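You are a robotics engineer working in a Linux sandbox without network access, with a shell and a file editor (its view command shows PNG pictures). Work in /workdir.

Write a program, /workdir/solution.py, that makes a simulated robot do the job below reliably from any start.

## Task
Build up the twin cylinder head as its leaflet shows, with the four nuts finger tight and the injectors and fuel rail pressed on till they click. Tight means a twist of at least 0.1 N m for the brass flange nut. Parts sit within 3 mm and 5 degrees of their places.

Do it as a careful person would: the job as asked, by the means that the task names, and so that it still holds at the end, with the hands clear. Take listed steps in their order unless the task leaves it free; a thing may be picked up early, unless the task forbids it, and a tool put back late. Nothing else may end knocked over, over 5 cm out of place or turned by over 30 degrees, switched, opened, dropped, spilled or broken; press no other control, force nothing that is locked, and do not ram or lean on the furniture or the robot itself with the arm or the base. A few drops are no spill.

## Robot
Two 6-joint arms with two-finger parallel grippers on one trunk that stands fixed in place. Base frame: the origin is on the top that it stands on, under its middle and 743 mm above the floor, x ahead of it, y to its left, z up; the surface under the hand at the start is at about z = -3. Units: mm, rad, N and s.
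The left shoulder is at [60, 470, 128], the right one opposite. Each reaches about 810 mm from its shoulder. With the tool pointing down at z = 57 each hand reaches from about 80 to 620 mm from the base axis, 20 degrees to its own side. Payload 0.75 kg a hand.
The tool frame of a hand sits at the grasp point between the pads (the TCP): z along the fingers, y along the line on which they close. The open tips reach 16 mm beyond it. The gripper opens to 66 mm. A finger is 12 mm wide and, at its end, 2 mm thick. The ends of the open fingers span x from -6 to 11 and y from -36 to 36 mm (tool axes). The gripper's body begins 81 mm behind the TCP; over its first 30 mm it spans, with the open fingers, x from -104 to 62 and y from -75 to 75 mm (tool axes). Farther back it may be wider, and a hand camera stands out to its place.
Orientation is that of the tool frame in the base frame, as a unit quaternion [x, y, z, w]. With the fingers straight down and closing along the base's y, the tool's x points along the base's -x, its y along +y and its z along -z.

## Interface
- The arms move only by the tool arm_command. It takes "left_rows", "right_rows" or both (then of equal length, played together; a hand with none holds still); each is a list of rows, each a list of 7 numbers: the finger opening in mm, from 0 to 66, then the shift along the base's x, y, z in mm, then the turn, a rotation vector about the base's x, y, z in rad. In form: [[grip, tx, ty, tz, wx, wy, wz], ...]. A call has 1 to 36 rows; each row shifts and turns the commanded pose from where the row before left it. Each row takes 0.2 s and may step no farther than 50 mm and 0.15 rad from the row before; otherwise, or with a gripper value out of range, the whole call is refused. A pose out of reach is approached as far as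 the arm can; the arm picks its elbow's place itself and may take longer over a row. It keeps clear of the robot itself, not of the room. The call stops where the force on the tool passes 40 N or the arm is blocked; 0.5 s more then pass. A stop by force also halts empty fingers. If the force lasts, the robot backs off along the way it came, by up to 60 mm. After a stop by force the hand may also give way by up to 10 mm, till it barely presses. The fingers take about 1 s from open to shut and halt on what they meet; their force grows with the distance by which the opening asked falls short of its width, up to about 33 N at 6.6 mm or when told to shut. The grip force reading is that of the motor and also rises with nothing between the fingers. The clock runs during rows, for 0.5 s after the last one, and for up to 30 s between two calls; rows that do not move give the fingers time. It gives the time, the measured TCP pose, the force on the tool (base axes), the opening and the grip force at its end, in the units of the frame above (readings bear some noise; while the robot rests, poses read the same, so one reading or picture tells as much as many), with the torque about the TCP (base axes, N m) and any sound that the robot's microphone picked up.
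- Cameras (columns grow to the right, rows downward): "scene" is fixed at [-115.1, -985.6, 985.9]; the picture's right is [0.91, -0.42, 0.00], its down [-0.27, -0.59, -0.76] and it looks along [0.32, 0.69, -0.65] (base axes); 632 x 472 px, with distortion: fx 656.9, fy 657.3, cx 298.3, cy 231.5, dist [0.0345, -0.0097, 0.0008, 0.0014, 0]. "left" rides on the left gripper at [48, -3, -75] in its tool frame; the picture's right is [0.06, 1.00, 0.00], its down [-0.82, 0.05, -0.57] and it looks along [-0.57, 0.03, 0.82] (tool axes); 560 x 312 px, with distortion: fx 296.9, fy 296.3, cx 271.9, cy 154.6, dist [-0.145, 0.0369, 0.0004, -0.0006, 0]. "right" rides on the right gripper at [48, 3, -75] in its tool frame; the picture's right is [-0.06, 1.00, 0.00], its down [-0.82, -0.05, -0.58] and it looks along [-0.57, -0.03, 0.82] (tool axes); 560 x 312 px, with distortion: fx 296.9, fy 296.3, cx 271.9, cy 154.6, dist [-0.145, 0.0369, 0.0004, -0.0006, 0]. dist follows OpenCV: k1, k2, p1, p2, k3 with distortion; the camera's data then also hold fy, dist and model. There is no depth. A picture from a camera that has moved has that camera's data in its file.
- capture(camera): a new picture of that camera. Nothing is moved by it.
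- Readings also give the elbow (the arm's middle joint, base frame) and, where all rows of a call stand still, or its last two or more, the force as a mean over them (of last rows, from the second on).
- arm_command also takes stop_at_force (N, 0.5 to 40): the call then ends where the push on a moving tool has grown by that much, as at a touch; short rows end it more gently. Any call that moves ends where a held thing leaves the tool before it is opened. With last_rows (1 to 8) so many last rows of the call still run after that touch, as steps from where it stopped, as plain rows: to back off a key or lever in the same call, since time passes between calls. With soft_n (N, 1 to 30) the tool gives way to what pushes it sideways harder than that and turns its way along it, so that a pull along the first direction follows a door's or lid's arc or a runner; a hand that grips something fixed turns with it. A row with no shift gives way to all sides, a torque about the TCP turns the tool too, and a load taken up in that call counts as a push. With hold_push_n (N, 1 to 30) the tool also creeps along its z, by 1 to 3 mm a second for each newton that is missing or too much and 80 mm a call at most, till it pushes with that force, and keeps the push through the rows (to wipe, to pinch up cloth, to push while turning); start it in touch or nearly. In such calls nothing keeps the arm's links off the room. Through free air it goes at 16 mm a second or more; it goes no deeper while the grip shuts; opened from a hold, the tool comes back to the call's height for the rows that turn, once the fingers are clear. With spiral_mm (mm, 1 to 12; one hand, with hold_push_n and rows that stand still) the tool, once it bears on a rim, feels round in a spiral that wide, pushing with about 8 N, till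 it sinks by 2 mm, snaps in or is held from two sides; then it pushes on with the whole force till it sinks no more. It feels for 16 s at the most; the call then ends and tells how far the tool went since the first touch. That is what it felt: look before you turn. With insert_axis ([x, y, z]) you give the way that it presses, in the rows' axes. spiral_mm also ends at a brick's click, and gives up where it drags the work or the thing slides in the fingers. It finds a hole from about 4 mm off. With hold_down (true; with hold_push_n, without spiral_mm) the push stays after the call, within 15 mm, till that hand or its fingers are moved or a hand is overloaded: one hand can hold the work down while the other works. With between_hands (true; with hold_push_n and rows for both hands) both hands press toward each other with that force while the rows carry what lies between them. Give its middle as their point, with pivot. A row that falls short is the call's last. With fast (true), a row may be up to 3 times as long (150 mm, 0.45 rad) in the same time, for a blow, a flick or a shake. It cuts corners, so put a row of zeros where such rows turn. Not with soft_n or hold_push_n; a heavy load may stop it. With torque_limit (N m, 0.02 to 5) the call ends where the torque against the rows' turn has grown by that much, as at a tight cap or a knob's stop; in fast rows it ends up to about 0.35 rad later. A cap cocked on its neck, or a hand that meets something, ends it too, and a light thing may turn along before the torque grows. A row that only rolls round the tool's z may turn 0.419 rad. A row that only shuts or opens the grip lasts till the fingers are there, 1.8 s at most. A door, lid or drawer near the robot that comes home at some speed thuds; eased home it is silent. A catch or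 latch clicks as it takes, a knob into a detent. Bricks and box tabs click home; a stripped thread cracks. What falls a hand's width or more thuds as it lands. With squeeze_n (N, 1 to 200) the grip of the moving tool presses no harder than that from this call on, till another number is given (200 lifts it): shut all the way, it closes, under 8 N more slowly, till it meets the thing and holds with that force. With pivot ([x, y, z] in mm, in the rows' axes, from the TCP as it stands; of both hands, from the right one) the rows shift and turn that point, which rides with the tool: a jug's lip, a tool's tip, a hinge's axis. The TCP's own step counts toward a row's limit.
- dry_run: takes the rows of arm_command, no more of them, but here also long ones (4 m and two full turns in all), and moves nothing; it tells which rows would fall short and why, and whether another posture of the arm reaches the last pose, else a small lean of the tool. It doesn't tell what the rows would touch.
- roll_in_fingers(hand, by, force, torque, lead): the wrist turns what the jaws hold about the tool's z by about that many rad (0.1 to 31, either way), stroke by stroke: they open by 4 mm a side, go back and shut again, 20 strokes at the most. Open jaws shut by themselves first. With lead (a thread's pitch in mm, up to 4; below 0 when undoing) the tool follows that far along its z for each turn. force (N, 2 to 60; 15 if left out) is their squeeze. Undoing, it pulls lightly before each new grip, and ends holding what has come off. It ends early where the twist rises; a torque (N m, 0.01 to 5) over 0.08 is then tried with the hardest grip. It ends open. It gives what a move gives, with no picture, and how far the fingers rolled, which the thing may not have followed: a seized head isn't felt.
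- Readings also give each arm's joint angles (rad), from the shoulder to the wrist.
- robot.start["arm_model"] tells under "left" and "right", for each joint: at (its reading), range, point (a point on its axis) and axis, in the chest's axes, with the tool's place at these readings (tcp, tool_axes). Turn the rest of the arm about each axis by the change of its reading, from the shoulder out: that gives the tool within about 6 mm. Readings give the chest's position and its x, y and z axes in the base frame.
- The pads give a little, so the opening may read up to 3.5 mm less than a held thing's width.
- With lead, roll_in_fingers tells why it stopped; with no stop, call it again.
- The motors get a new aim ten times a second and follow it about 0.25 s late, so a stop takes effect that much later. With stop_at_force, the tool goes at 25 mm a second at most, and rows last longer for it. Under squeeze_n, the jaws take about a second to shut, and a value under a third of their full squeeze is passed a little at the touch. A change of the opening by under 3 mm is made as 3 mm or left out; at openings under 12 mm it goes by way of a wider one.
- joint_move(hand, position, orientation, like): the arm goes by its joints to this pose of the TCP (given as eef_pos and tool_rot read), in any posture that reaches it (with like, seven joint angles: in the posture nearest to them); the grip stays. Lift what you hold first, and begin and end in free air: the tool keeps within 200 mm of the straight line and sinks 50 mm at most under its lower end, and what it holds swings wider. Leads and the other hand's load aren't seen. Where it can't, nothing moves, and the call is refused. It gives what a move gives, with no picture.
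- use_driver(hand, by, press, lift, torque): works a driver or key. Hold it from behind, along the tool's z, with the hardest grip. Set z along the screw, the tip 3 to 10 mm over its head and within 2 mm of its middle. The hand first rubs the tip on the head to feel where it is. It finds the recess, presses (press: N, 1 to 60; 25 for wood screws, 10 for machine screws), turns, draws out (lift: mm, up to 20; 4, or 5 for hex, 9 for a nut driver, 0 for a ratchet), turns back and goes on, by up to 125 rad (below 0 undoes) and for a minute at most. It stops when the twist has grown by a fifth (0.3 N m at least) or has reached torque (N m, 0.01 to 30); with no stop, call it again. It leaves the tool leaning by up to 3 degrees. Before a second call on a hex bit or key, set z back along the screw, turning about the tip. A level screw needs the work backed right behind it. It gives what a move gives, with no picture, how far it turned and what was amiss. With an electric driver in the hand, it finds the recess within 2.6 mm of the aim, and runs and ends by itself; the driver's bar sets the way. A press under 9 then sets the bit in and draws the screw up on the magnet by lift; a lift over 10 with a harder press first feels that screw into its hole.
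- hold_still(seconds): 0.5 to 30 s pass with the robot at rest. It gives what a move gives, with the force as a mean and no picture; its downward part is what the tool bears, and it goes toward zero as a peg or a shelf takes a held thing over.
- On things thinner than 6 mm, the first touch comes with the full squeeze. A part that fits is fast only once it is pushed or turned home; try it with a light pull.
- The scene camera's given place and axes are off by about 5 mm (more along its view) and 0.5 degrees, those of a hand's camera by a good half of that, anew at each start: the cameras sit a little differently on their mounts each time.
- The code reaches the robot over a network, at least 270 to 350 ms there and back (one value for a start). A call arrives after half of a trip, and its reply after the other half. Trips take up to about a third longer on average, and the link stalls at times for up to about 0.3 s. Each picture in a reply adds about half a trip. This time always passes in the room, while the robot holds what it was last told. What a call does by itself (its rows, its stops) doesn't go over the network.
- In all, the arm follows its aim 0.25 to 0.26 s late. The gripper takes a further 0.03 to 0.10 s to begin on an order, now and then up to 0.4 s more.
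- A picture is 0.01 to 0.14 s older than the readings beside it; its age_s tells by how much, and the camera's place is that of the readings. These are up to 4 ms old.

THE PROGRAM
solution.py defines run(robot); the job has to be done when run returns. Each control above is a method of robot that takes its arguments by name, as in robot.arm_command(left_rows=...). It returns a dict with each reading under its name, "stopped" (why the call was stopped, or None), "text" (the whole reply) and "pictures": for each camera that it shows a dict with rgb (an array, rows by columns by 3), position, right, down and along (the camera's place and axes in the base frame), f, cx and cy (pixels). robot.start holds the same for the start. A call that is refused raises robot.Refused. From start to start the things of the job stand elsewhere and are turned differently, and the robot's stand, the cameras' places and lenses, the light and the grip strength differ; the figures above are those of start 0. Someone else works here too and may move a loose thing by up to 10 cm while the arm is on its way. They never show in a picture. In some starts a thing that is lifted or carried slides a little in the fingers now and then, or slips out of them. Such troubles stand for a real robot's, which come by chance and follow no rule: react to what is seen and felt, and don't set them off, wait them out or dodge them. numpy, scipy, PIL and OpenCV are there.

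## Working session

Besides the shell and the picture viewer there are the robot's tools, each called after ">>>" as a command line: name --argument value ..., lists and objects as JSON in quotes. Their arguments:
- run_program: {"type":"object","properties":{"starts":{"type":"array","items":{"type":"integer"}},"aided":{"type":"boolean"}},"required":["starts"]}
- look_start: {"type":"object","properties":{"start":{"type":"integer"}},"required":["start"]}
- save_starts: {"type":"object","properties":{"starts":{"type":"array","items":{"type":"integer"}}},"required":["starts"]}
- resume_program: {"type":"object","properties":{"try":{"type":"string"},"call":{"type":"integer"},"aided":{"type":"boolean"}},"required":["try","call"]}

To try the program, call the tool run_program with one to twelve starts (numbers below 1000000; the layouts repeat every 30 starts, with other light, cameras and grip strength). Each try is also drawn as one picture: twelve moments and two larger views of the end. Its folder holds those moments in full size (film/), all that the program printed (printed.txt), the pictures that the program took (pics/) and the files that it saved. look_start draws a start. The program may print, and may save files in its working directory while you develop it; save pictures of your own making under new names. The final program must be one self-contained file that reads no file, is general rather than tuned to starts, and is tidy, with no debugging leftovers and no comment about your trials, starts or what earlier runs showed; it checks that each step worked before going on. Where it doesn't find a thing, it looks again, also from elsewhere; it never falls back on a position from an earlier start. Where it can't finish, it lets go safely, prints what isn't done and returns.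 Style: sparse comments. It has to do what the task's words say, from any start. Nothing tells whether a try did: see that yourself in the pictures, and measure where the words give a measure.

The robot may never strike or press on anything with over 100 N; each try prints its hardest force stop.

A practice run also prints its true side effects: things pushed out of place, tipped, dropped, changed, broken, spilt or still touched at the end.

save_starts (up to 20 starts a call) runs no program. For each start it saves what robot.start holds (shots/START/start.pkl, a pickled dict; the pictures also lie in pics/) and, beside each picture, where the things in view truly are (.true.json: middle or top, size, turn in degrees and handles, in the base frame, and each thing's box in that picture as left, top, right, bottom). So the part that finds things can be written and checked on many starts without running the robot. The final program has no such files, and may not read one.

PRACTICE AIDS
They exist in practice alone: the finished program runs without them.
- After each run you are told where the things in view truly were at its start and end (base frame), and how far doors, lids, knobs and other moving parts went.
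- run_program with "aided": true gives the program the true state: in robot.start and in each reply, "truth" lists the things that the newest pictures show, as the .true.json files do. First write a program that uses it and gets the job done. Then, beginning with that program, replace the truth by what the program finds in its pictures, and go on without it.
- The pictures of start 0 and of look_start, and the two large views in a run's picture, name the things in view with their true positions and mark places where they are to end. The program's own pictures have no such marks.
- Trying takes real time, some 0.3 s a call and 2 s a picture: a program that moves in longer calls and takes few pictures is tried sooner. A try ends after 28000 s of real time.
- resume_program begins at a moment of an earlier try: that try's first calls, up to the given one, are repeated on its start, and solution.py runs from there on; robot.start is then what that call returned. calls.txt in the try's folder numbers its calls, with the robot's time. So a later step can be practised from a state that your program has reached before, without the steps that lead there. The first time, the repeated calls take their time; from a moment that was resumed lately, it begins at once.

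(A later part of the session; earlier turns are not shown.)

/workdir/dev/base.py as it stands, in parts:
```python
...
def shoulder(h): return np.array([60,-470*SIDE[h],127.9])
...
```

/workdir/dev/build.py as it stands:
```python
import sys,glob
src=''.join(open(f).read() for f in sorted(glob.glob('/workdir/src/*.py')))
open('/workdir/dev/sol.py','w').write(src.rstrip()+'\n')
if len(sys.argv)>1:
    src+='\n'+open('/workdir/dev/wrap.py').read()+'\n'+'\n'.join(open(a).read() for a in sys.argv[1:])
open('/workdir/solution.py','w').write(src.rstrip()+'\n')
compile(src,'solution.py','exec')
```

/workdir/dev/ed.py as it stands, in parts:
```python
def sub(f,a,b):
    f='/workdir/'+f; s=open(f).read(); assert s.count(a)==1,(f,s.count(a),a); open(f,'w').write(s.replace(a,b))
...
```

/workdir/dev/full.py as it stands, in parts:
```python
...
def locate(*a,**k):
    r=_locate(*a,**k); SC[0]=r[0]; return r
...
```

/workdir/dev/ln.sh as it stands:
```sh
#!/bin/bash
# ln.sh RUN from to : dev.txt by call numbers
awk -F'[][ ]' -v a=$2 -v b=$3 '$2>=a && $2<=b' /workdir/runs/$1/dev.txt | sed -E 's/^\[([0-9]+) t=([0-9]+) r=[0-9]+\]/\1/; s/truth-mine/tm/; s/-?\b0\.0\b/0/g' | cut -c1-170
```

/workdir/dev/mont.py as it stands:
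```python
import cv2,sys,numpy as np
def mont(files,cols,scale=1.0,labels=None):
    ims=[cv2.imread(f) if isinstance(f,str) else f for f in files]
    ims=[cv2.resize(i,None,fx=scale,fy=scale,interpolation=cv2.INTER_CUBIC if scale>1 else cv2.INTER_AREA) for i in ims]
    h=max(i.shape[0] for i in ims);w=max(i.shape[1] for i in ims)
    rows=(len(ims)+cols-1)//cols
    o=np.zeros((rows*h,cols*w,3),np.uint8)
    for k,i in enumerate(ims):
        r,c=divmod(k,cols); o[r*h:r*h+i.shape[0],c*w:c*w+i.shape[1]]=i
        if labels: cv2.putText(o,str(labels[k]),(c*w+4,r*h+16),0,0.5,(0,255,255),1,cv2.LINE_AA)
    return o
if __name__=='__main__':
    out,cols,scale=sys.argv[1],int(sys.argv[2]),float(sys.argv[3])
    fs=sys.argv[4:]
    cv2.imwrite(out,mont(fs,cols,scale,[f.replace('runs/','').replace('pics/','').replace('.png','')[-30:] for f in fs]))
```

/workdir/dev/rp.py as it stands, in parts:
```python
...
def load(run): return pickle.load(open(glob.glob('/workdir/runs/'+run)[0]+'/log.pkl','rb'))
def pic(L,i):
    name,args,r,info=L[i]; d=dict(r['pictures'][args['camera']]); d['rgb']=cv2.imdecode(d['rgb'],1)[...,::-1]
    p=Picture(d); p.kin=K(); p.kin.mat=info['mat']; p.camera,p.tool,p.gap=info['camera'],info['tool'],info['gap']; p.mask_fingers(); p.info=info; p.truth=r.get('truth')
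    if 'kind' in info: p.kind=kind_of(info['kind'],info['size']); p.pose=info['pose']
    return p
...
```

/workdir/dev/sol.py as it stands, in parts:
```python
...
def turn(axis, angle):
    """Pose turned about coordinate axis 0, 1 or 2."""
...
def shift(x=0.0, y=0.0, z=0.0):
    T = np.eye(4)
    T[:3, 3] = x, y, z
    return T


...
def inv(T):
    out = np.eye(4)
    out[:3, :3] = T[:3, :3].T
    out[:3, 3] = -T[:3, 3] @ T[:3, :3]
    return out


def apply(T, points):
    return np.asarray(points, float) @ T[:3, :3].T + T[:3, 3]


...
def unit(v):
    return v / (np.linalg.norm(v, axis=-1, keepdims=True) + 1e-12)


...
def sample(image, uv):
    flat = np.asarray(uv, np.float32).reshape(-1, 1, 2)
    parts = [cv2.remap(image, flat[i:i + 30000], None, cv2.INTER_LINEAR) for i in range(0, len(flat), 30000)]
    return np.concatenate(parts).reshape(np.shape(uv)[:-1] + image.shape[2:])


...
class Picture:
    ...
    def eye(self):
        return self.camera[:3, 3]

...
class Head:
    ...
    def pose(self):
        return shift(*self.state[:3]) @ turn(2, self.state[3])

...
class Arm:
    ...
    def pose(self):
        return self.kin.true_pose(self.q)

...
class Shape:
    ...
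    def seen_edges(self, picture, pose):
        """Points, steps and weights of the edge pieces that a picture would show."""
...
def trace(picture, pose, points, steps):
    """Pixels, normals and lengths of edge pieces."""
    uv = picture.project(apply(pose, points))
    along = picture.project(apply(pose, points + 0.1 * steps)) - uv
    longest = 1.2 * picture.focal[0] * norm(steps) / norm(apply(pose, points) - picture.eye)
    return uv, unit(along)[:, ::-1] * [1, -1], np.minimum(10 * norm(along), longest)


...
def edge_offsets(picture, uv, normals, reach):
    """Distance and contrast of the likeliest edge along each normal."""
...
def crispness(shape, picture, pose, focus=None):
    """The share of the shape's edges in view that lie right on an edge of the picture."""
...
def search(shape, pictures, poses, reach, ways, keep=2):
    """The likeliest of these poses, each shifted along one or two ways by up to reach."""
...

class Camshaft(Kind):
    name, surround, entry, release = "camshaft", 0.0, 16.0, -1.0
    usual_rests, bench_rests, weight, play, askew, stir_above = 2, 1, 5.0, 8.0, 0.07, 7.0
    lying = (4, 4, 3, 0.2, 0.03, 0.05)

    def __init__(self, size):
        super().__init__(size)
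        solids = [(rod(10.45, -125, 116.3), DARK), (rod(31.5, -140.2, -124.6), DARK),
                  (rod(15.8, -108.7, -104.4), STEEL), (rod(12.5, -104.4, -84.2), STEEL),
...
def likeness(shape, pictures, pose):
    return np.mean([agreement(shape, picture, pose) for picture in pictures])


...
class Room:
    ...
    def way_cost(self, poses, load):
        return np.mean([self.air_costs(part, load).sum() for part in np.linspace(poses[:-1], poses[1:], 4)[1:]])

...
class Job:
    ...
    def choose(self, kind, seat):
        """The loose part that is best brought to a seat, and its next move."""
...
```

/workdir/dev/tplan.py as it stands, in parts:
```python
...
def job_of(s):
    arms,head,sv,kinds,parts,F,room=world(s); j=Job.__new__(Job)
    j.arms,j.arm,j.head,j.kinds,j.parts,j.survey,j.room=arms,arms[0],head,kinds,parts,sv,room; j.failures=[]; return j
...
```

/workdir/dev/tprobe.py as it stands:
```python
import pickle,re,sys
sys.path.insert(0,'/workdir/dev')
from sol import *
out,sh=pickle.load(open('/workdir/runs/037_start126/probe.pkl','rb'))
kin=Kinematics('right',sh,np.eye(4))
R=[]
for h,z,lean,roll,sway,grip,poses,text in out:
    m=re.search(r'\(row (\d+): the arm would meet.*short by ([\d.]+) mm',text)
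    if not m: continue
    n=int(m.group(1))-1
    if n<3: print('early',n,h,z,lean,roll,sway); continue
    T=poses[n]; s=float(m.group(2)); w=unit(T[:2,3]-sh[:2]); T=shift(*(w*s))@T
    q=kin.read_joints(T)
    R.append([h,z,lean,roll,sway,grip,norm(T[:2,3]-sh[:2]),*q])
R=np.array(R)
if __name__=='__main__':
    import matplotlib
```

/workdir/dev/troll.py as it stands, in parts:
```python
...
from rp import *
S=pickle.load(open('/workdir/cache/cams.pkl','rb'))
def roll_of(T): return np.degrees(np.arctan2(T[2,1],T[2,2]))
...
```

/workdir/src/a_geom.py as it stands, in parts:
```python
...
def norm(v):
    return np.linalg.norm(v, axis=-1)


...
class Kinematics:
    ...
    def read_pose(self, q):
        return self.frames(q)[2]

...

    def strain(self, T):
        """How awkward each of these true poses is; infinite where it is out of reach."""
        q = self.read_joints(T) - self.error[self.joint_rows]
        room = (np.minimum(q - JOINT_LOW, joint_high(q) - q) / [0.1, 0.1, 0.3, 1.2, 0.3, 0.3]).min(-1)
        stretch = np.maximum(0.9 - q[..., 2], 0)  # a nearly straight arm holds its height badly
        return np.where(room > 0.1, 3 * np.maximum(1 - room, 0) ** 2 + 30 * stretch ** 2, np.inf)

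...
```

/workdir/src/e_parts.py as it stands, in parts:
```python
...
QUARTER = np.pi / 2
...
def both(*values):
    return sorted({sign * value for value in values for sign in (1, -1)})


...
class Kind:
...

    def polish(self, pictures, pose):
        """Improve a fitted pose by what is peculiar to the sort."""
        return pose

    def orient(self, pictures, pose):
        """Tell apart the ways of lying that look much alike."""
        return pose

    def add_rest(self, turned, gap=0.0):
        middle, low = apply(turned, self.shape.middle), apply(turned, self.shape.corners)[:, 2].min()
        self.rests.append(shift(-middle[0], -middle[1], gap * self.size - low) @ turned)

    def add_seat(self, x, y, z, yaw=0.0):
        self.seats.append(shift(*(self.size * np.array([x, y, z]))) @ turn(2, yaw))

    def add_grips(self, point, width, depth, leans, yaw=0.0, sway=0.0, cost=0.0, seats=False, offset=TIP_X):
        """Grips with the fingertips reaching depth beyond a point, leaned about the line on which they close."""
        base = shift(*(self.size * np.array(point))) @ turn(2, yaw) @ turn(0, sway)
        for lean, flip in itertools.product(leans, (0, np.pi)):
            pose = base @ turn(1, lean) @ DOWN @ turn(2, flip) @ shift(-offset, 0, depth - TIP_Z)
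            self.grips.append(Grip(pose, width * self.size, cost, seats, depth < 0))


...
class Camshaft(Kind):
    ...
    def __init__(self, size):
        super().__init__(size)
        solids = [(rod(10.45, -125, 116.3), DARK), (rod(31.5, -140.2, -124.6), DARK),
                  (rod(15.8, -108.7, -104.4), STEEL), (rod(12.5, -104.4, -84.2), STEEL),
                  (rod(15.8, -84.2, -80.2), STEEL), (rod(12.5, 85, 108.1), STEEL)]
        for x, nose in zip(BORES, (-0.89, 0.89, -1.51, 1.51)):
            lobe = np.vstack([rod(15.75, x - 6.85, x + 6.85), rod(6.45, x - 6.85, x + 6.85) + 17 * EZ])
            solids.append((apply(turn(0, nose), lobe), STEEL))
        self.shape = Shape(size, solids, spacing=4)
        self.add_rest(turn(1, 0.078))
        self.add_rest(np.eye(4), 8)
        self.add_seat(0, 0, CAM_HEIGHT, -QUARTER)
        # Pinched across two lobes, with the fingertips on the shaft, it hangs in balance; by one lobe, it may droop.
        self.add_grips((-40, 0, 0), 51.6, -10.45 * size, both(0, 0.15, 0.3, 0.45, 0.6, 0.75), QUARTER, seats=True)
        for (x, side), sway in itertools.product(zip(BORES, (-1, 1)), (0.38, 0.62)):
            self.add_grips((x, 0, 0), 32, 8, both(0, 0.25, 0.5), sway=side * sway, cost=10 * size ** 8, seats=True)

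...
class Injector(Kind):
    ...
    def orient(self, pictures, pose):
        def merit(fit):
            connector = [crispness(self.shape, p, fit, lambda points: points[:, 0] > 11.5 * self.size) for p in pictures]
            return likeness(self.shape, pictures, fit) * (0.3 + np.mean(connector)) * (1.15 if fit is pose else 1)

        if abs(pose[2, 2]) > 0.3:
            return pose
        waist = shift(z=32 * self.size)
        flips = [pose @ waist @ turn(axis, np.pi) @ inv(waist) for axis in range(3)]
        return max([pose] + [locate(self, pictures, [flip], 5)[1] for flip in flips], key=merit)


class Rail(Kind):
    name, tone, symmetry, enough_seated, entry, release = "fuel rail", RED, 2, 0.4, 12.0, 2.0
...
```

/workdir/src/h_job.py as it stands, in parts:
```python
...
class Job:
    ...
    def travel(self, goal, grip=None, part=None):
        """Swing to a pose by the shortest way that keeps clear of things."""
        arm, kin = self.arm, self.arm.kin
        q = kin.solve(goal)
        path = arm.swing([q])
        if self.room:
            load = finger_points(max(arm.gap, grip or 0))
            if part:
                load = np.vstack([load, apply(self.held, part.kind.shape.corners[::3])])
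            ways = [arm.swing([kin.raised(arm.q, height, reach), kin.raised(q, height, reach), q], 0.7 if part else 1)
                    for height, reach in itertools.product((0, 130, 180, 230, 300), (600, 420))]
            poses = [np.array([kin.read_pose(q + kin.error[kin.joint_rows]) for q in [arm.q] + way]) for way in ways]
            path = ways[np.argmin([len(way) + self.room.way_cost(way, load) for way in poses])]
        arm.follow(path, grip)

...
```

```bash
cd /workdir && cat dev/ed.py; python3 - <<'EOF'
import sys; sys.path.insert(0,'/workdir/dev')
from ed import *
sub('src/a_geom.py','''    def strain(self, T):
''','''    def hemmed(self, T):
        """A cost for each of these poses that grows as the hand comes near the arm's own foot."""
        points = T[..., None, :3, :] @ np.array([[0, y, z, 1] for y in (-19, 19) for z in (-15, -104)])[..., None]
        out, up = norm(points[..., :2, 0] - self.shoulder[:2]) - 75, points[..., 2, 0] - 62
        return np.maximum([78, 112, 78, 112] - np.hypot(np.maximum(out, 0), up), 0).max(-1) ** 2 / 4

    def strain(self, T):
''')
sub('src/a_geom.py','''3 * np.maximum(1 - room, 0) ** 2 + 30 * stretch ** 2, np.inf)''','''3 * np.maximum(1 - room, 0) ** 2 + 30 * stretch ** 2 + self.hemmed(T), np.inf)''')
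sub('src/h_job.py','''            path = ways[np.argmin([len(way) + self.room.way_cost(way, load) for way in poses])]''','''            path = ways[np.argmin([len(way) + self.room.way_cost(way, load) + kin.hemmed(way).max() for way in poses])]''')
EOF
python3 dev/build.py dev/full.py; python3 - <<'EOF'
import sys; sys.path.insert(0,'/workdir/dev')
from tprobe import *
S=R[(R[:,9]<2.74)]
T=np.array([kin.read_pose(q) for q in S[:,7:]])
print(np.percentile(np.sqrt(4*kin.hemmed(T)),[0,2,10,50,90,98,100]))
print(kin.hemmed(T[0]))
EOF
dev/ln.sh 036_start132 790 912 | grep -v "^[0-9]*   *press" | head -70
```

```text
def sub(f,a,b):
    f='/workdir/'+f; s=open(f).read(); assert s.count(a)==1,(f,s.count(a),a); open(f,'w').write(s.replace(a,b))
def span(f,a,b,new):
    f='/workdir/'+f; s=open(f).read(); assert s.count(a)==1,(f,s.count(a),a); i=s.index(a); j=s.index(b,i+1) if b else len(s); open(f,'w').write(s[:i]+new+s[j:])
[ 0.          0.71209844  3.65355878 10.97200702 18.27129449 22.38002388
 28.27450272]
21.94457592559312
791  grasp 0.60 gap -1.1 [0.5 -0.2 0.4][-0.2 0 0] at [-75.1 40.2 -50.5] tm [-0.1 -3.6 0] tilt 0 yaw -133.0
794  feel 0.59 gap -1.1 [0.5 -0.2 0.4][-0.2 0 0] at [-75.9 41.9 -7.5] tm [-0.1 -3.8 1.0] tilt 1 yaw -93.0
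800  feel 0.57 gap -1.4 [0.5 -0.2 0.4][-0.2 0 0] at [-75.2 40.3 -50.4] tm [-0.1 -4.6 0] tilt 0 yaw -93.0
800  sink True [-75.0 40.2 -50.7] 
803   ! {'heard': 'snap'}
810  misfit 0.55 [0 0 1.0] [0.2 -0.1 0] tm [-0.3 -3.6 -0.7] tilt 0 yaw -93.0
810 DONE injector
810 == install injector [-75.0 -40.0 -51.7]
810 plan right cost 16 grip 197 from [577.5 -299.7 5.2] (6.0, 0) stage [266.5 -37.2 25.9]
813  spot 0.62 [2.1 -0.8 0.6] z 0.6 tm [-8.6 -11.6 -1.8] tilt 90 yaw 120.0
815  spot 0.65 [-0.1 0.7 -0.3] z 0.3 tm [-8.5 -12.3 -1.5] tilt 90 yaw 120.0
820  grasp 0.52 gap -1.4 [1.0 -0.2 -0.7][0.3 0 0.4] at [210.5 -317.1 -70.3] tm [-8.8 -12.3 0.2] tilt 90 yaw -61.0
824  feel 0.60 gap -2.5 [1.8 -0.3 -6.9][0.3 0 0.5] at [-81.5 -43.3 -10.1] tm [-2.7 -3.5 -0.3] tilt 1 yaw -166.0
830   stir [-74.5 -39.6 -38.3] [-75.7 -40.9 -49.2]
831  feel 0.35 gap -2.8 [1.2 -0.4 -7.0][0.2 0 0.5] at [-76.0 -41.4 -49.0] tm [-2.0 -4.0 -1.5] tilt 1 yaw -166.0
831  sink True [-75.7 -41.0 -48.6] 
834 plan right cost 0 grip 2 from [265.4 -33.1 59.8] (6.0, 0) SEAT
837  spot 0.32 [0.3 0 -0.1] z 31.3 tm [-5.7 -7.0 -0.7] tilt 0 yaw -116.0
837 plan right cost 0 grip 2 from [265.7 -33.0 59.7] (6.0, 0) SEAT
839  spot 0.34 [-0.5 0.2 0] z 31.4 tm [-5.2 -7.1 -0.7] tilt 0 yaw -116.0
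841  spot 0.36 [-0.2 -0.2 -0.4] z 31.0 tm [-5.1 -7.0 -0.3] tilt 0 yaw -116.0
847 SETBACK in grasp : the fingers didn't close on it squarely
851 plan right cost 3 grip 3 from [265.1 -33.0 59.3] (6.0, 0) SEAT
853  spot 0.55 [1.3 0 0.2] z 31.2 tm [-6.3 -8.0 -0.5] tilt 0 yaw -100.0
855  spot 0.40 [0 0.2 0] z 31.2 tm [-6.3 -8.1 -0.5] tilt 0 yaw -100.0
866 SETBACK in grasp : the fingers didn't close on it squarely
870 plan left cost 5 grip 3 from [266.3 -32.9 59.5] (6.0, 0) SEAT
873  spot 0.55 [-0.3 0 -0.2] z 31.0 tm [-6.0 -8.1 -0.3] tilt 0 yaw -90.0
875  spot 0.43 [0 0.1 -0.1] z 30.9 tm [-6.0 -8.2 -0.2] tilt 0 yaw -90.0
881 SETBACK in grasp : the fingers didn't close on it squarely
885 plan left cost 8 grip 2 from [266.0 -32.8 59.2] (6.0, 0) SEAT
887  spot 0.36 [0.7 -0.5 -0.2] z 30.7 tm [-6.7 -7.8 0] tilt 0 yaw -93.0
887 plan left cost 8 grip 2 from [266.7 -33.2 59.0] (6.0, 0) SEAT
889  spot 0.38 [0.8 0 0] z 30.7 tm [-7.6 -7.7 -0.1] tilt 0 yaw -93.0
889 plan left cost 8 grip 2 from [267.6 -33.3 59.1] (6.0, 0) SEAT
891  spot 0.38 [0.6 -0.2 0.1] z 30.8 tm [-8.2 -7.6 -0.2] tilt 0 yaw -93.0
891 plan right cost 8 grip 3 from [268.2 -33.4 59.2] (6.0, 0) SEAT
894  spot 0.45 [1.4 -0.6 0] z 30.8 tm [-9.6 -7.0 -0.1] tilt 0 yaw -93.0
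894 plan right cost 13 grip 5 from [269.6 -34.0 59.1] (6.0, 0) SEAT
896  spot 0.38 [-0.3 0.1 0] z 30.8 tm [-9.3 -7.0 -0.1] tilt 0 yaw -93.0
898  spot 0.35 [0.2 -0.2 0.2] z 31.0 tm [-9.4 -6.9 -0.4] tilt 0 yaw -93.0
908 SETBACK in grasp : the fingers didn't close on it squarely
912 plan left cost 13 grip 3 from [269.4 -34.1 59.4] (6.0, 0) SEAT
```

```bash
cd /workdir && cat dev/rp.py dev/theld.py; dev/ln.sh 036_start138 296 420 | grep -v "^[0-9]*   *press" | head -70
```

```text
# replay helpers for full runs: pics(run) -> {call: Picture with .info}
import sys,glob,pickle; sys.path.insert(0,'/workdir/dev')
from sol import *
from mont import mont
np.set_printoptions(precision=2,suppress=True,linewidth=200)
class K: pass
_kinds={}
def kind_of(name,size):
    key=(name,round(size,3))
    if key not in _kinds: _kinds[key]=globals()[name](size)
    return _kinds[key]
def load(run): return pickle.load(open(glob.glob('/workdir/runs/'+run)[0]+'/log.pkl','rb'))
def pic(L,i):
    name,args,r,info=L[i]; d=dict(r['pictures'][args['camera']]); d['rgb']=cv2.imdecode(d['rgb'],1)[...,::-1]
    p=Picture(d); p.kin=K(); p.kin.mat=info['mat']; p.camera,p.tool,p.gap=info['camera'],info['tool'],info['gap']; p.mask_fingers(); p.info=info; p.truth=r.get('truth')
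    if 'kind' in info: p.kind=kind_of(info['kind'],info['size']); p.pose=info['pose']
    return p
def draw(p,shape,poses,size=400,pad=25):
    uv=p.project(apply(poses[-1],shape.corners)); lo=np.clip(uv.min(0)-pad,0,[550,300]).astype(int); hi=np.clip(uv.max(0)+pad,lo+8,[560,312]).astype(int)
    sc=size/max(hi-lo); im=cv2.resize(np.ascontiguousarray(p.rgb[lo[1]:hi[1],lo[0]:hi[0],::-1]),None,fx=sc,fy=sc,interpolation=cv2.INTER_CUBIC); im=(255*(im/255)**.7).astype(np.uint8)
    for T,col in zip(poses[::-1],[(255,255,0),(255,0,255)]):
        for u in (p.project(apply(T,shape.seen_edges(p,T)[0]))-lo+.5)*sc-.5: cv2.circle(im,tuple(np.clip(u,-999,9999).round().astype(int).tolist()),1 if size>250 else 0,col,-1)
    return im
if __name__=='__main__':
    cols,size=int(sys.argv[1]),int(sys.argv[2]); ims,names=[],[]
    for a in sys.argv[3:]:
        if '_' in a: L=load(a); continue
        p=pic(L,int(a)); names.append(a+' '+p.info['tag'])
        ims.append(draw(p,p.kind.shape,[p.pose],size) if 'kind' in p.info else cv2.resize((255*(p.rgb[...,::-1]/255)**.7).astype(np.uint8),None,fx=size/560,fy=size/560,interpolation=cv2.INTER_AREA))
    cv2.imwrite('/workdir/v/a.jpg',mont(ims,cols,1,names))
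# chains of feels replayed with the present locate_held; tilt against truth
import sys; sys.path.insert(0,'/workdir/dev')
from rp import *
import os
def chains(runs):
    os.makedirs('/workdir/cache/chain',exist_ok=True); out=[]
    for run in sorted(sum([glob.glob('/workdir/runs/'+r+'*') for r in runs],[])):
        r=run.split('/')[-1]; f=f'/workdir/cache/chain/{r}.pkl'
        if not os.path.exists(f):
            L=load(r); S=[]; last=None
            for i,e in enumerate(L):
                if e and 'kind' in e[3]:
                    if e[3]['tag'] in('feel','grasp'):
                        if last not in('feel','grasp'): S.append([])
                        if len(S[-1])<4: S[-1].append((r,i,e))
                    last=e[3]['tag']
            pickle.dump(S,open(f,'wb'))
        out+=pickle.load(open(f,'rb'))
    return out
def tilt(T): return np.degrees(np.arccos(np.clip(T[2,2],-1,1)))
def test(fn,runs=('020','021','030'),kinds=('Tappet','Cap','Nut','Injector','Rail'),show=3.5):
    E={}
    for ch in chains(runs):
        if ch[0][2][3]['kind'] not in kinds: continue
        o=[];bad=False
        for n,(r,i,e) in enumerate(ch):
            p=pic({i:e},i); k=p.kind
            if n==0:
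                T=p.pose if e[3]['tag']=='grasp' else locate_gripped(k.shape,p,p.pose); sag=-p.tool[2,:3]
                if T[2,3]>40 and k.name=='tappet': break
            else: T=fn(k.shape,p,p.tool@held,sag)
            mv=n and norm(between(p.tool@held,T))>1e-6
            held=inv(p.tool)@T; tr=min([t for t in p.truth if t['name'].endswith(k.name)] or [dict(centre=np.zeros(3),tilt=-1)],key=lambda t:norm(t['centre']-T[:3,3]))
            o.append(f"{i}:{tilt(T):.0f}({tr['tilt']}){'*'*int(mv)}"); d=abs(tilt(T)-tr['tilt']); bad|=d>show
            if n: E.setdefault((k.name,min(n,2)),[]).append((d,mv))
        if bad: print(r[1:],k.name[:3],*o)
    print({k:f'{len(v)}/{sum(m for _,m in v)} {np.mean([min(d,15) for d,_ in v]):.1f}' for k,v in sorted(E.items())})
if __name__=='__main__': test(locate_held)
296  spot 0.58 [-0.2 -0.3 -0.3] z 8.3 tm [5.4 7.4 -0.8] tilt 0 yaw 180.0
301  grasp 0.52 gap 0.2 [-0.2 0.3 -0.7][0.6 1.1 0.1] at [22.5 237.8 -39.9] tm [5.4 7.0 -1.1] tilt 0 yaw 180.0
303  feel 0.51 gap 0.2 [-0.2 0.3 -0.7][0.6 1.1 0.1] at [23.9 237.5 -8.0] tm [5.1 6.5 -0.2] tilt 0 yaw 180.0
304   ! {'stopped': 'stopped in row 6 (left hand): the held thing left the tool'}
304 SETBACK in travel : it slipped out of the fingers
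315  found 0.55@405,208/1 0.41@413,211/1 0.16@832,286/1 0.16@255,52/1 0.16@854,441/1 0.15@586,-150/1
315 seek camshaft [435.4 200.4 206.4] missing 0 [404.5 207.9 37.5] up 1.0
315 plan left cost 2 grip 6 from [404.5 207.9 37.5] (6.0, 0) SEAT
317  spot 0.42 [-0.1 -0.3 1.2] z 14.2 tm [5.6 7.4 0.2] tilt 124 yaw 180.0
319  spot 0.39 [0.3 -0.3 0.1] z 13.9 tm [5.3 7.7 0.2] tilt 124 yaw 180.0
326  grasp 0.39 gap 0.2 [-7.7 0.4 2.3][0.5 21.0 -0.2] at [31.5 237.7 -37.1] tm [5.0 7.3 0] tilt 124 yaw 180.0
328  feel 0.39 gap 0.2 [-7.7 0.4 2.3][0.5 21.0 -0.2] at [31.5 238.8 -4.7] tm [4.9 7.4 0.4] tilt 124 yaw 180.0
330  feel 0.33 gap 0.2 [-6.8 0.5 3.2][0.5 21.0 -0.3] at [-1.3 -1.4 70.2] tm [0.6 12.6 -0.9] tilt 153 yaw -90.0
339  sink False [1.7 -0.7 33.8] [-5.2, 2.1, 6.8]
341  feel 0.35 gap 0.2 [-6.8 0.5 3.2][0.5 21.0 -0.3] at [0.8 -0.7 51.7] tm [0.6 13.0 -0.4] tilt 154 yaw -90.0
351  sink False [2.4 -0.6 33.5] [-3.6, -0.5, 3.6]
353  feel 0.35 gap 0.2 [-6.8 0.5 3.2][0.5 21.0 -0.3] at [1.1 0 52.7] tm [0.3 12.4 -0.4] tilt 154 yaw -90.0
358  sink False [2.2 -0.8 33.9] [-4.8, 0.6, 7.5]
360  feel 0.35 gap 0.2 [-6.8 0.5 3.2][0.5 21.0 -0.3] at [1.7 -0.3 51.6] tm [-0.3 12.7 -0.4] tilt 154 yaw -90.0
365   stir [1.7 4.7 36.9] [-0.8 3.9 34.0]
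367  sink False [-0.7 4.3 33.2] [-6.2, -1.2, 9.8]
369  feel 0.22 gap 0.2 [-6.8 0.5 3.2][0.5 21.0 -0.3] at [-0.1 1.4 50.3] tm [0.4 13.1 -0.2] tilt 156 yaw -89.0
369 SETBACK in lower : it wouldn't go into its place
372   ! {'stopped': 'stopped in row 17 (left hand): the held thing left the tool'}
372 SETBACK in travel : it slipped out of the fingers
384  found 0.18@474,5/1 0.16@547,-248/1 0.15@478,-22/1 0.15@444,-19/1 0.14@405,101/1 0.14@483,11/1
395  found 0.18@620,-281/1 0.16@649,8/1 0.15@809,283/1 0.15@830,256/1 0.15@853,439/1 0.13@791,249/1
```

```bash
cd /workdir && python3 - <<'EOF'
import glob,re,collections
C=collections.Counter(); N=collections.Counter(); runs=0
for f in sorted(glob.glob('runs/0[23]*/dev.txt')):
    L=open(f).read().split('\n')
    if 'RESUMED' in L[0]: continue
    kind=None; o=[]; runs+=1
    for i,l in enumerate(L):
        m=re.search(r'== install ([a-z ]+) \[',l)
        if m: kind=m.group(1)
        if ' grasp 0' in l: N[kind]+=1
        m=re.search(r'^\[(\d+).*SETBACK in (\w+) : it slipped',l)
        if m: C[kind,m.group(2)]+=1; o.append(f'{kind[:3]}:{m.group(2)[:4]}@{m.group(1)}')
    if o: print(f[5:-8],*o)
print(runs,N); print(sorted(C.items()))
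EOF
```

```text
Traceback (most recent call last):
  File "<stdin>", line 12, in <module>
TypeError: 'NoneType' object is not subscriptable
```

```bash
cd /workdir && cat > dev/slips.py <<'EOF'
import glob,re,collections
def main():
  C=collections.Counter(); N=collections.Counter(); runs=0
  for f in sorted(glob.glob('/workdir/runs/0[2-9]*/dev.txt')):
    L=open(f).read().split('\n')
    if 'RESUMED' in L[0]: continue
    kind='?'; o=[]; runs+=1
    for i,l in enumerate(L):
        m=re.search(r'== install ([a-z ]+) \[',l)
        if m: kind=m.group(1)
        if ' grasp 0' in l: N[kind]+=1
        m=re.search(r'^\[(\d+).*SETBACK in (\w+) : it slipped',l)
        if m: C[kind,m.group(2)]+=1; o.append(f'{kind[:3]}:{m.group(2)[:4]}@{m.group(1)}')
    if o: print(f[14:-8],*o)
  print(runs,N); print(sorted(C.items()))
main()
EOF
python3 dev/slips.py
```

```text
020_start1 ?:pick@138
020_start2 ?:twis@532
021_start17 ?:pick@306 ?:trav@1033
029_start52 cam:pick@98
029_start65 cam:trav@98
030_start121 nut:twis@590
030_start125 tap:pick@163
032_start120 cam:pres@252
032_start125 tap:pick@91 cam:pick@211
033_start146 nut:star@595
036_start132 inj:pick@741
036_start134 nut:pres@493
036_start135 tap:trav@142
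036_start138 tap:trav@240 tap:pick@264 cam:trav@304 cam:trav@372
48 Counter({'tappet': 109, 'nut': 86, 'injector': 84, 'camshaft': 78, 'cap': 41, 'fuel rail': 22})
[(('?', 'pick'), 2), (('?', 'travel'), 1), (('?', 'twist'), 1), (('camshaft', 'pick'), 2), (('camshaft', 'press'), 1), (('camshaft', 'travel'), 3), (('injector', 'pick'), 1), (('nut', 'press'), 1), (('nut', 'start_nut'), 1), (('nut', 'twist'), 1), (('tappet', 'pick'), 3), (('tappet', 'travel'), 2)]
```

```bash
cd /workdir && python3 - <<'EOF'
import sys; sys.path.insert(0,'/workdir/dev')
from ed import *
sub('src/e_parts.py','''        if abs(pose[2, 2]) > 0.3:
            return pose
        waist = shift(z=32 * self.size)
        flips = [pose @ waist @ turn(axis, np.pi) @ inv(waist) for axis in range(3)]
        return max([pose] + [locate(self, pictures, [flip], 5)[1] for flip in flips], key=merit)
''','''        waist = shift(z=32 * self.size)
        turns = [[waist @ turn(axis, np.pi) @ inv(waist)] for axis in range(3)]
        if abs(pose[2, 2]) > 0.8:
            turns = [[turn(2, yaw) for yaw in sector] for sector in np.arange(24).reshape(6, 4) * np.pi / 12]
        return max([pose] + [locate(self, pictures, pose @ np.array(some), 5)[1] for some in turns], key=merit)
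''')
EOF
python3 dev/build.py dev/full.py; python3 - <<'EOF'
import sys; sys.path.insert(0,'/workdir/dev')
from rp import *
L=load('036_start132')
yaw=lambda T:round(np.degrees(np.arctan2(T[1,0],T[0,0])))
for i in 837,839,841,853,855,873,875,887,889,891,894,896,898:
    p=pic(L,i); T=p.kind.orient([p],p.pose); t=min([t for t in p.truth if 'inj' in t['name']],key=lambda t:norm(t['centre']-T[:3,3]))
    print(i,yaw(p.pose),yaw(T),(t['yaw']-90+180)%360-180,T[:3,3],f'{likeness(p.kind.shape,[p],T):.2f}')
EOF
```

```text
837 95 154 154.0 [266.01 -37.43  25.37] 0.45
839 99 159 154.0 [265.86 -37.33  25.46] 0.38
841 102 151 154.0 [265.97 -37.16  25.14] 0.46
853 96 170 170.0 [266.82 -37.23  25.56] 0.64
855 96 170 170.0 [266.71 -37.08  25.78] 0.54
873 97 -174 -180.0 [266.75 -36.91  25.23] 0.60
875 97 -173 -180.0 [266.61 -36.93  24.99] 0.57
887 86 177 177.0 [266.31 -37.48  24.84] 0.46
889 75 179 177.0 [266.53 -37.24  24.87] 0.42
891 65 -175 177.0 [266.43 -37.38  25.14] 0.46
894 53 177 177.0 [267.35 -37.55  25.06] 0.58
896 57 -179 177.0 [267.22 -37.6   25.01] 0.54
898 57 -48 177.0 [267.08 -37.71  25.41] 0.42
```

```bash
cd /workdir && python3 - <<'EOF'
import sys; sys.path.insert(0,'/workdir/dev')
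from rp import *
yaw=lambda T:round(np.degrees(np.arctan2(T[1,0],T[0,0])))
for run in sorted(glob.glob('/workdir/runs/03[356]*')):
  L=load(run.split('/')[-1]); o=[]
  for i,e in enumerate(L):
    if e and e[3].get('kind')=='Injector' and e[3]['tag']=='spot' and e[3]['pose'][2,2]>.8:
        p=pic(L,i); T=p.kind.orient([p],p.pose); t=min([t for t in p.truth if 'inj' in t['name']],key=lambda t:norm(t['centre']-T[:3,3]))
        d=lambda T:round((yaw(T)-t['yaw']+90+180)%360-180)
        o.append(f'{i}:{d(p.pose)}>{d(T)}')
  if o: print(run[-12:],*o)
EOF
```

```text
033_start128 758:2>2 760:3>3
033_start133 681:-2>-2 683:6>6 685:2>2 740:5>5 742:2>2
033_start137 733:-3>-3 735:-3>-3 802:2>2 804:1>1
033_start146 729:2>-4 731:2>2
035_start128 103:2>2 105:2>2 196:-2>-2 198:-2>-2 200:-3>-3
035_start146 162:2>2 164:1>1 213:-3>-3 215:-2>-2 217:2>2
036_start127 670:-2>-2 672:-2>-2 724:-3>-3 726:-2>-2
036_start129 765:0>0 767:2>2 820:3>3 822:2>2
036_start130 746:-2>-2 748:2>2 800:-2>-2 802:3>3
036_start131 646:3>3 648:3>3 696:-4>-4 698:-3>-3 700:-2>-2
036_start132 780:-3>-3 782:2>2 784:2>2 837:-59>0 839:-55>5 841:-52>-3 853:-74>0 855:-74>0 873:-83>6 875:-83>7 887:-91>0 889:-102>2 891:-112>8 894:-124>0 896:-120>4 898:-120>135 915:-120>0 917:-118>5 936:-122>-1 938:-125>7 957:-115>170 959:-115>-5 980:-122>-2 982:-123>-1 992:-123>-4 994:-122>-2
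036_start134 760:-2>-2 762:2>2 812:4>-4 814:2>2
036_start135 729:-1>-1 731:-2>-2 733:-3>-3 768:2>2 770:2>2 838:4>4 840:2>2
036_start136 684:2>2 686:4>4 688:2>2 734:-2>-2 736:-2>-2 738:-2>-2
```

```bash
cd /workdir && python3 - <<'EOF'
import sys; sys.path.insert(0,'/workdir/dev')
from rp import *
L=load('036_start138')
print([i for i in range(372,400) if L[i][0]=='capture'])
EOF
python3 dev/rp.py 3 440 036_start138 317 319 326 380 382 384
```

```text
[379, 381, 384, 386, 388, 391, 393, 395, 397, 399]Traceback (most recent call last):
  File "/workdir/dev/rp.py", line 28, in <module>
    p=pic(L,int(a)); names.append(a+' '+p.info['tag'])
  File "/workdir/dev/rp.py", line 14, in pic
    name,args,r,info=L[i]; d=dict(r['pictures'][args['camera']]); d['rgb']=cv2.imdecode(d['rgb'],1)[...,::-1]
                                                ~~~~^^^^^^^^^^
KeyError: 'camera'
```

View /workdir/v/a.jpg

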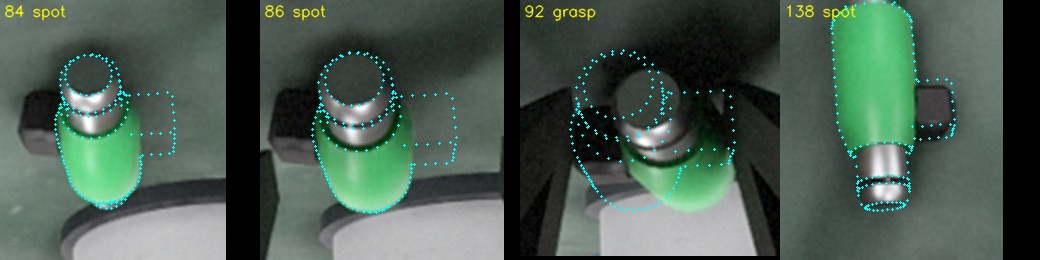

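```bash
cd /workdir && python3 dev/rp.py 3 440 036_start138 317 319 326 379 381 384
```

```text
(no output)
```

View /workdir/v/a.jpg

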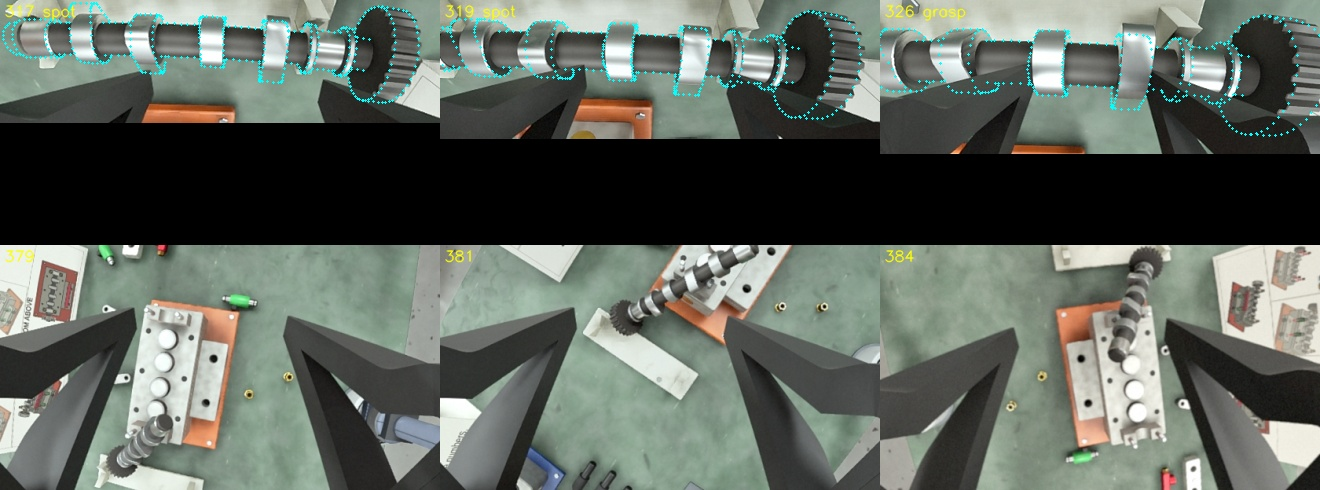

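```bash
cd /workdir && cat > dev/troll2.py <<'EOF'
import sys,os; sys.path.insert(0,'/workdir/dev')
from rp import *
def spots(pat):
    out=[]
    os.makedirs('/workdir/cache/cams',exist_ok=True)
    for run in sorted(glob.glob('/workdir/runs/'+pat+'*')):
        r=run.split('/')[-1]; f=f'/workdir/cache/cams/{r}.pkl'
        if not os.path.exists(f):
            pickle.dump([(r,i,e) for i,e in enumerate(load(r)) if e and e[3].get('kind')=='Camshaft' and e[3]['tag']=='spot'],open(f,'wb'))
        out+=pickle.load(open(f,'rb'))
    return out
rolls=np.arange(-36,36)*np.pi/36
def curves(p):
    k=p.kind; o=[]
    for r in rolls:
        T=p.pose@turn(0,r)
        points,steps,worth=k.shape.seen_edges(p,T); uv,normals,lengths=trace(p,T,points,steps); miss,contrast=edge_offsets(p,uv,normals,3)
        m=np.minimum(contrast/0.12,1)*np.exp(-miss**2/2); w=lengths*sample(p.clear,uv); rad=norm(points[:,1:])/k.size
        nose=abs(rad-21)<4.5; lobe=(abs(points[:,0])<70*k.size)&(rad>14); sil=lobe&(abs(unit(steps)[:,0])>.9)
        o.append([[ (w*f)@m,(w*f).sum()] for f in (nose,lobe,sil)])
    return np.array(o)
if __name__=='__main__':
    R=[]
    for r,i,e in spots('0[23]'):
        p=pic({i:e},i); t=[t for t in p.truth or [] if t['name']=='camshaft']
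        if t: R.append((r,i,t[0]['tilt'],np.degrees(np.arctan2(p.pose[2,1],p.pose[2,2])),curves(p)))
    pickle.dump(R,open('/tmp/rolls.pkl','wb')); print(len(R))
EOF
time python3 dev/troll2.py; python3 - <<'EOF'
import pickle,numpy as np
R=pickle.load(open('/tmp/rolls.pkl','rb')); rolls=np.arange(-36,36)*5
M={'nose':lambda c:c[:,0,0]/(c[:,0,1]+1),'lobe':lambda c:c[:,1,0]/(c[:,1,1]+1),'sil':lambda c:c[:,2,0]/(c[:,2,1]+1),
 'nosesum':lambda c:c[:,0,0]-.4*c[:,0,1],'lobesum':lambda c:c[:,1,0]-.4*c[:,1,1],'mix':lambda c:c[:,:,0].sum(1)-.4*c[:,:,1].sum(1),'mixr':lambda c:c[:,:,0].sum(1)/c[:,:,1].sum(1)}
print([(r[0][1:3]+r[0][9:],r[1],r[2]) for r in R if r[2]>20])
for n,f in M.items():
    bad=[]
    for r,i,t,r0,c in R:
        a=abs((r0+rolls[f(c).argmax()]+180)%360-180)
        if abs(a-t)>18: bad.append(f'{r[1:3]}{r[9:]}:{i}:{t}>{a:.0f}')
    print(n,len(bad),*bad[:8])
EOF
```

```text
229
[('2635', 104, 23), ('2635', 106, 23), ('2635', 108, 23), ('2831', 120, 21), ('2831', 122, 21), ('2831', 124, 21), ('2882', 121, 23), ('2882', 124, 23), ('2882', 126, 23), ('2965', 111, 166), ('2965', 113, 166), ('2965', 143, 174), ('2965', 145, 174), ('32120', 264, 40), ('32120', 266, 40), ('32123', 241, 25), ('32123', 243, 25), ('36138', 317, 124), ('36138', 319, 124)]
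nose 2 2635:108:23>141 2837:83:9>121
lobe 0
sil 32 201:393:12>56 202:168:11>176 202:170:11>45 2029:273:9>39 2029:285:10>42 205:259:9>27 2543:103:14>36 2559:87:9>37
nosesum 0
lobesum 0
mix 0
mixr 0
real	0m44.576s
user	0m43.602s
sys	0m0.916s
```

```bash
cd /workdir && python3 - <<'EOF'
import sys; sys.path.insert(0,'/workdir/dev')
from rp import *
k=Camshaft(1)
print([(r,round(apply(turn(1,.078)@turn(0,np.radians(r)),k.shape.corners)[:,2].min(),1)) for r in range(-180,180,10)])
EOF
grep -n "_rests" src/*.py dev/t*.py | cut -c1-160; cat dev/tplan.py; sed -n 1,40p dev/base.py | cut -c1-200
```

```text
[(-180, np.float64(-21.7)), (-170, np.float64(-21.6)), (-160, np.float64(-21.6)), (-150, np.float64(-21.7)), (-140, np.float64(-21.6)), (-130, np.float64(-22.2)), (-120, np.float64(-23.8)), (-110, np.float64(-24.8)), (-100, np.float64(-25.4)), (-90, np.float64(-25.5)), (-80, np.float64(-25.1)), (-70, np.float64(-24.1)), (-60, np.float64(-22.7)), (-50, np.float64(-21.6)), (-40, np.float64(-21.6)), (-30, np.float64(-21.7)), (-20, np.float64(-21.6)), (-10, np.float64(-21.6)), (0, np.float64(-21.7)), (10, np.float64(-21.6)), (20, np.float64(-21.6)), (30, np.float64(-21.7)), (40, np.float64(-21.6)), (50, np.float64(-23.8)), (60, np.float64(-25.7)), (70, np.float64(-27.1)), (80, np.float64(-28.0)), (90, np.float64(-28.5)), (100, np.float64(-28.4)), (110, np.float64(-27.8)), (120, np.float64(-26.7)), (130, np.float64(-25.1)), (140, np.float64(-23.2)), (150, np.float64(-21.7)), (160, np.float64(-21.6)), (170, np.float64(-21.6))]
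src/e_parts.py:42:    usual_rests, plain_rests, bench_rests = 1, 3, 3  # how many of its rests are common, told apart from afar, and used
src/e_parts.py:97:    plain_rests, tries, lying = 2, 2, (4, 4, 1, 0.007, 0.007, 0.02)
src/e_parts.py:112:    usual_rests, bench_rests, weight, play, askew, stir_above = 2, 1, 5.0, 8.0, 0.07, 7.0
src/e_parts.py:176:    usual_rests, stir, lying = 2, (10.0, 1.5), (4, 4, 1.5, 0.015, 0.015, 0.1)
src/g_room.py:115:        for rest in kind.rests[:kind.bench_rests]:
src/h_job.py:94:            self.adopt(kind, self.survey.find(kind, kind.rests[:kind.usual_rests]), kind.enough)
src/h_job.py:133:            self.adopt(kind, Survey(self.head, pictures).find(kind, kind.rests[:kind.plain_rests], earlier), enough)
from off import *
import time
KINDS=[Tappet,Camshaft,Cap,Nut,Injector,Rail]
def world(s):
    f=f'/tmp/world{s}.pkl'
    arms,head,pics,truth=quick(s); arms=list(arms.values()); sv=Survey(head,[p for p in pics if p.tag in('start','survey','cal')]); kinds=[K(head.size) for K in KINDS]
    if not os.path.exists(f):
        pickle.dump([sv.find(k,k.rests[:2 if isinstance(k,(Camshaft,Injector)) else 1]) for k in kinds],open(f,'wb'))
    F=pickle.load(open(f,'rb')); parts=[Part(k,T) for k,x in zip(kinds,F) for _,T in x[:len(k.seats)]]
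    return arms,head,sv,kinds,parts,F,Room(sv,parts,[a.kin.shoulder for a in arms])
def job_of(s):
    arms,head,sv,kinds,parts,F,room=world(s); j=Job.__new__(Job)
    j.arms,j.arm,j.head,j.kinds,j.parts,j.survey,j.room=arms,arms[0],head,kinds,parts,sv,room; j.failures=[]; return j
if __name__=='__main__':
  for s in eval(sys.argv[1]):
    j=job_of(s); t0=time.time(); out=[]
    for k in j.kinds:
        o=[k.name[:3]]; side=sum(p.middle[1] for p in j.parts if p.kind is k)
        for seat in sorted(k.seats,key=lambda seat:side*seat[1,3]):
            G=j.head.pose@seat; txt=''
            if len(sys.argv)>2 and k.name[:3] not in sys.argv[2:]:
                p=next(p for p in j.parts if p.kind is k and p.seat is None); p.pose=p.seat=G; continue
            for it in range(4):
                try: p,m=j.choose(k,G)
                except Setback as e: txt+='X'; break
                txt+=m.arm.hand[0].upper()+f'{m.cost:.0f}'; j.arm=m.arm; txt+='' if m.approach.play==6 else f'<g{[g is m.grip for g in k.grips].index(True)} {m.approach.aside}>'
                if k.weight: txt+=f'(g{[g is m.grip for g in k.grips].index(True)} T{11+m.arm.kin.overload(m.source@m.grip.pose,k.weight):.1f}/{11+m.arm.kin.overload(m.target@m.grip.pose,k.weight):.1f}'+(')' if m.seats else f' to {m.target[0,3]:.0f},{m.target[1,3]:.0f})')
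                p.pose=m.target
                if m.seats: break
            p.pose=p.seat=G; o.append(txt)
        if len(o)>1: out.append(' '.join(o))
    print(s,' | '.join(out),f'{time.time()-t0:.0f}s',flush=True)
import numpy as np, pickle, time, cv2
from scipy.spatial.transform import Rotation as Rot
np.set_printoptions(precision=3,suppress=True,linewidth=200)
SIDE={'left':-1.,'right':1.}
LO=np.array([-3.054,-1.815,0.30,-3.054,-1.832,-3.054]); HI=np.array([3.054,1.221,3.106,3.054,2.199,3.054])
def rot(v): return Rot.from_rotvec(v).as_matrix()
def rv(R): return Rot.from_matrix(R).as_rotvec()
def Rz(a): c,s=np.cos(a),np.sin(a); return np.array([[c,-s,0],[s,c,0],[0,0,1.]])
def Ry(a): c,s=np.cos(a),np.sin(a); return np.array([[c,0,s],[0,1.,0],[-s,0,c]])
def Rx(a): c,s=np.cos(a),np.sin(a); return np.array([[1.,0,0],[0,c,-s],[0,s,c]])
DOWN=np.diag([-1.,1,-1])
def shoulder(h): return np.array([60,-470*SIDE[h],127.9])
def fk(h,q):
    s=SIDE[h]; A=Rz(s*q[0])@Ry(q[1]); B=A@Ry(q[2]); R=B@Rz(s*q[3])@Ry(q[4])@Rz(s*q[5])
    return shoulder(h)+A@[59.55,0,300]+B[:,2]*300+R[:,2]*199.8,R
def ik(h,p,R):
    s=SIDE[h]; w=np.array(p)-R[:,2]*199.8-shoulder(h)
    a=np.arctan2(w[1],w[0]); r=np.hypot(w[0],w[1]); L=np.hypot(59.55,300); g=np.arctan2(59.55,300)
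    c=(r*r+w[2]**2-L*L-300**2)/(2*L*300)
    if abs(c)>1: return None
    e=np.arccos(c); q2=np.arctan2(r,w[2])-np.arctan2(300*np.sin(e),L+300*c)-g; q3=e+g
    M=(Rz(a)@Ry(q2+q3)).T@R
    q=np.array([s*a,q2,q3,s*np.arctan2(M[1,2],M[0,2]),np.arccos(np.clip(M[2,2],-1,1)),s*np.arctan2(M[2,1],-M[2,0])])
    return q if (q>LO).all() and (q<HI).all() else None
def jq(r,h): return np.delete(np.array(r[h+'_joint angles']),2)
CAMP={'left':np.array([46.85,-2.0,-74.6]),'right':np.array([45.8,3.45,-75.6])}
class Rig:
    def __init__(s,robot):
        s.robot=robot; s.st=robot.start; s.log=[]; s.truth=robot.start.get('truth')
        s.cmd={h:s.pose(h) for h in SIDE}; s.g={h:66 for h in SIDE}
        s.log.append(('start',{},s.pack(robot.start),dict(s.cmd)))
    def pack(s,r):
        r=dict(r); r['pictures']={c:{**p,'rgb':cv2.imencode('.png',p['rgb'][...,::-1])[1]} for c,p in r['pictures'].items()}; return r
    def pose(s,h): return np.array(s.st[h+'_eef_pos']),fk(h,jq(s.st,h))[1]
    def call(s,n,**k):
        for h in SIDE:
            if n=='arm_command' and h+'_rows' in k:
                k[h+'_rows']=[[float(x) for x in r] for r in k[h+'_rows']]
                p,R=s.cmd[h]
                for r in k[h+'_rows']: p=p+r[1:4]; R=rot(r[4:])@R; s.g[h]=r[0]
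```

```bash
cd /workdir && python3 - <<'EOF'
import sys; sys.path.insert(0,'/workdir/dev')
from ed import *
sub('src/e_parts.py','''    usual_rests, plain_rests, bench_rests = 1, 3, 3  # how many of its rests are common, told apart from afar, and used
''','''    raised_rests, usual_rests, plain_rests = 0, 1, 3  # how many are off the bench, common, and told apart from afar
''')
sub('src/e_parts.py','''    usual_rests, bench_rests, weight, play, askew, stir_above = 2, 1, 5.0, 8.0, 0.07, 7.0
    lying = (4, 4, 3, 0.2, 0.03, 0.05)
''','''    raised_rests, usual_rests, plain_rests, lying = 1, 2, 2, (4, 4, 3, 0.2, 0.03, 0.05)
    weight, play, askew, stir_above = 5.0, 8.0, 0.07, 7.0
''')
sub('src/e_parts.py','''        self.add_rest(turn(1, 0.078))
        self.add_rest(np.eye(4), 8)
''','''        self.add_rest(np.eye(4), 8)
        for roll in 0, 0.55, -0.7, 2.75, -2.55:
            self.add_rest(turn(1, 0.078) @ turn(0, roll))
''')
sub('src/e_parts.py','''        self.add_grips((-40, 0, 0), 51.6, -10.45 * size, both(0, 0.15, 0.3, 0.45, 0.6, 0.75), QUARTER, seats=True)
''','''        for lean in np.arange(-20, 22) * 0.15:
            self.add_grips((-40, 0, 0), 51.6, -10.45 * size, [lean], QUARTER, seats=abs(lean) < 0.8)
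''')
sub('src/e_parts.py','''    def polish(self, pictures, pose):
        def on_nose(points):''','''    def orient(self, pictures, pose):
        def on_lobe(points):
            return (abs(points[:, 0]) < 70 * self.size) & (norm(points[:, 1:]) > 14 * self.size)

        poses = [pose @ turn(0, roll) for roll in np.arange(36) * np.pi / 18]
        merits = [sum(crispness(self.shape, picture, rolled, on_lobe) for picture in pictures) for rolled in poses]
        return poses[np.argmax(merits)] if max(merits) > 1.1 * merits[0] else pose

    def polish(self, pictures, pose):
        def on_nose(points):''')
sub('src/g_room.py','kind.rests[:kind.bench_rests]','kind.rests[kind.raised_rests:]')
EOF
python3 dev/build.py dev/full.py; cd dev; python3 tplan.py '[6]'; python3 - <<'EOF'
from tplan import *
for s in 18,6,3:
  for roll in 124,180:
    j=job_of(s); k=j.kinds[1]; p=next(p for p in j.parts if p.kind is k); G=j.head.pose@k.seats[0]; p.pose=p.pose@turn(0,np.radians(roll)); t0=time.time(); o=[]
    for it in range(5):
        p,m=j.choose(k,G); a=lambda T:round(np.degrees(np.arccos(-(T@m.grip.pose)[2,2])))
        o.append(f'{m.arm.hand[0]}{m.cost:.0f} w{m.grip.width:.0f} tilts {a(m.source)},{a(m.target)} roll {np.degrees(np.arctan2(m.target[2,1],m.target[2,2])):.0f} |'); p.pose=m.target
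        if m.seats: break
    print(s,roll,*o,f'{time.time()-t0:.0f}s')
EOF
```

```text
6 tap L7R0 L2 L1 L10 | cam L9(g31 T11.0/11.7) | cap R8L0 R122R0 | nut R7L0 R8L0 R0 R13R0 | inj R21R12L1 R22R12R0 | fue R14R5 28s
18 124 l18 w49 tilts 47,46 roll 32 | l5 w49 tilts 40,9 roll 0 | 2s
18 180 l24 w49 tilts 25,10 roll -146 | l14 w49 tilts 52,55 roll -40 | l2 w49 tilts 23,17 roll 0 | 3s
6 124 l28 w52 tilts 49,46 roll 32 | l16 w52 tilts 49,17 roll 0 | 3s
6 180 l31 w52 tilts 7,26 roll -146 | l20 w52 tilts 43,63 roll -40 | l7 w52 tilts 5,43 roll 0 | 3s
3 124 l27 w54 tilts 37,55 roll 32 | l12 w54 tilts 32,0 roll 0 | 3s
3 180 l37 w54 tilts 8,42 roll -146 | l22 w54 tilts 4,4 roll -146 | l14 w54 tilts 43,63 roll -40 | l2 w54 tilts 5,43 roll 0 | 5s
```

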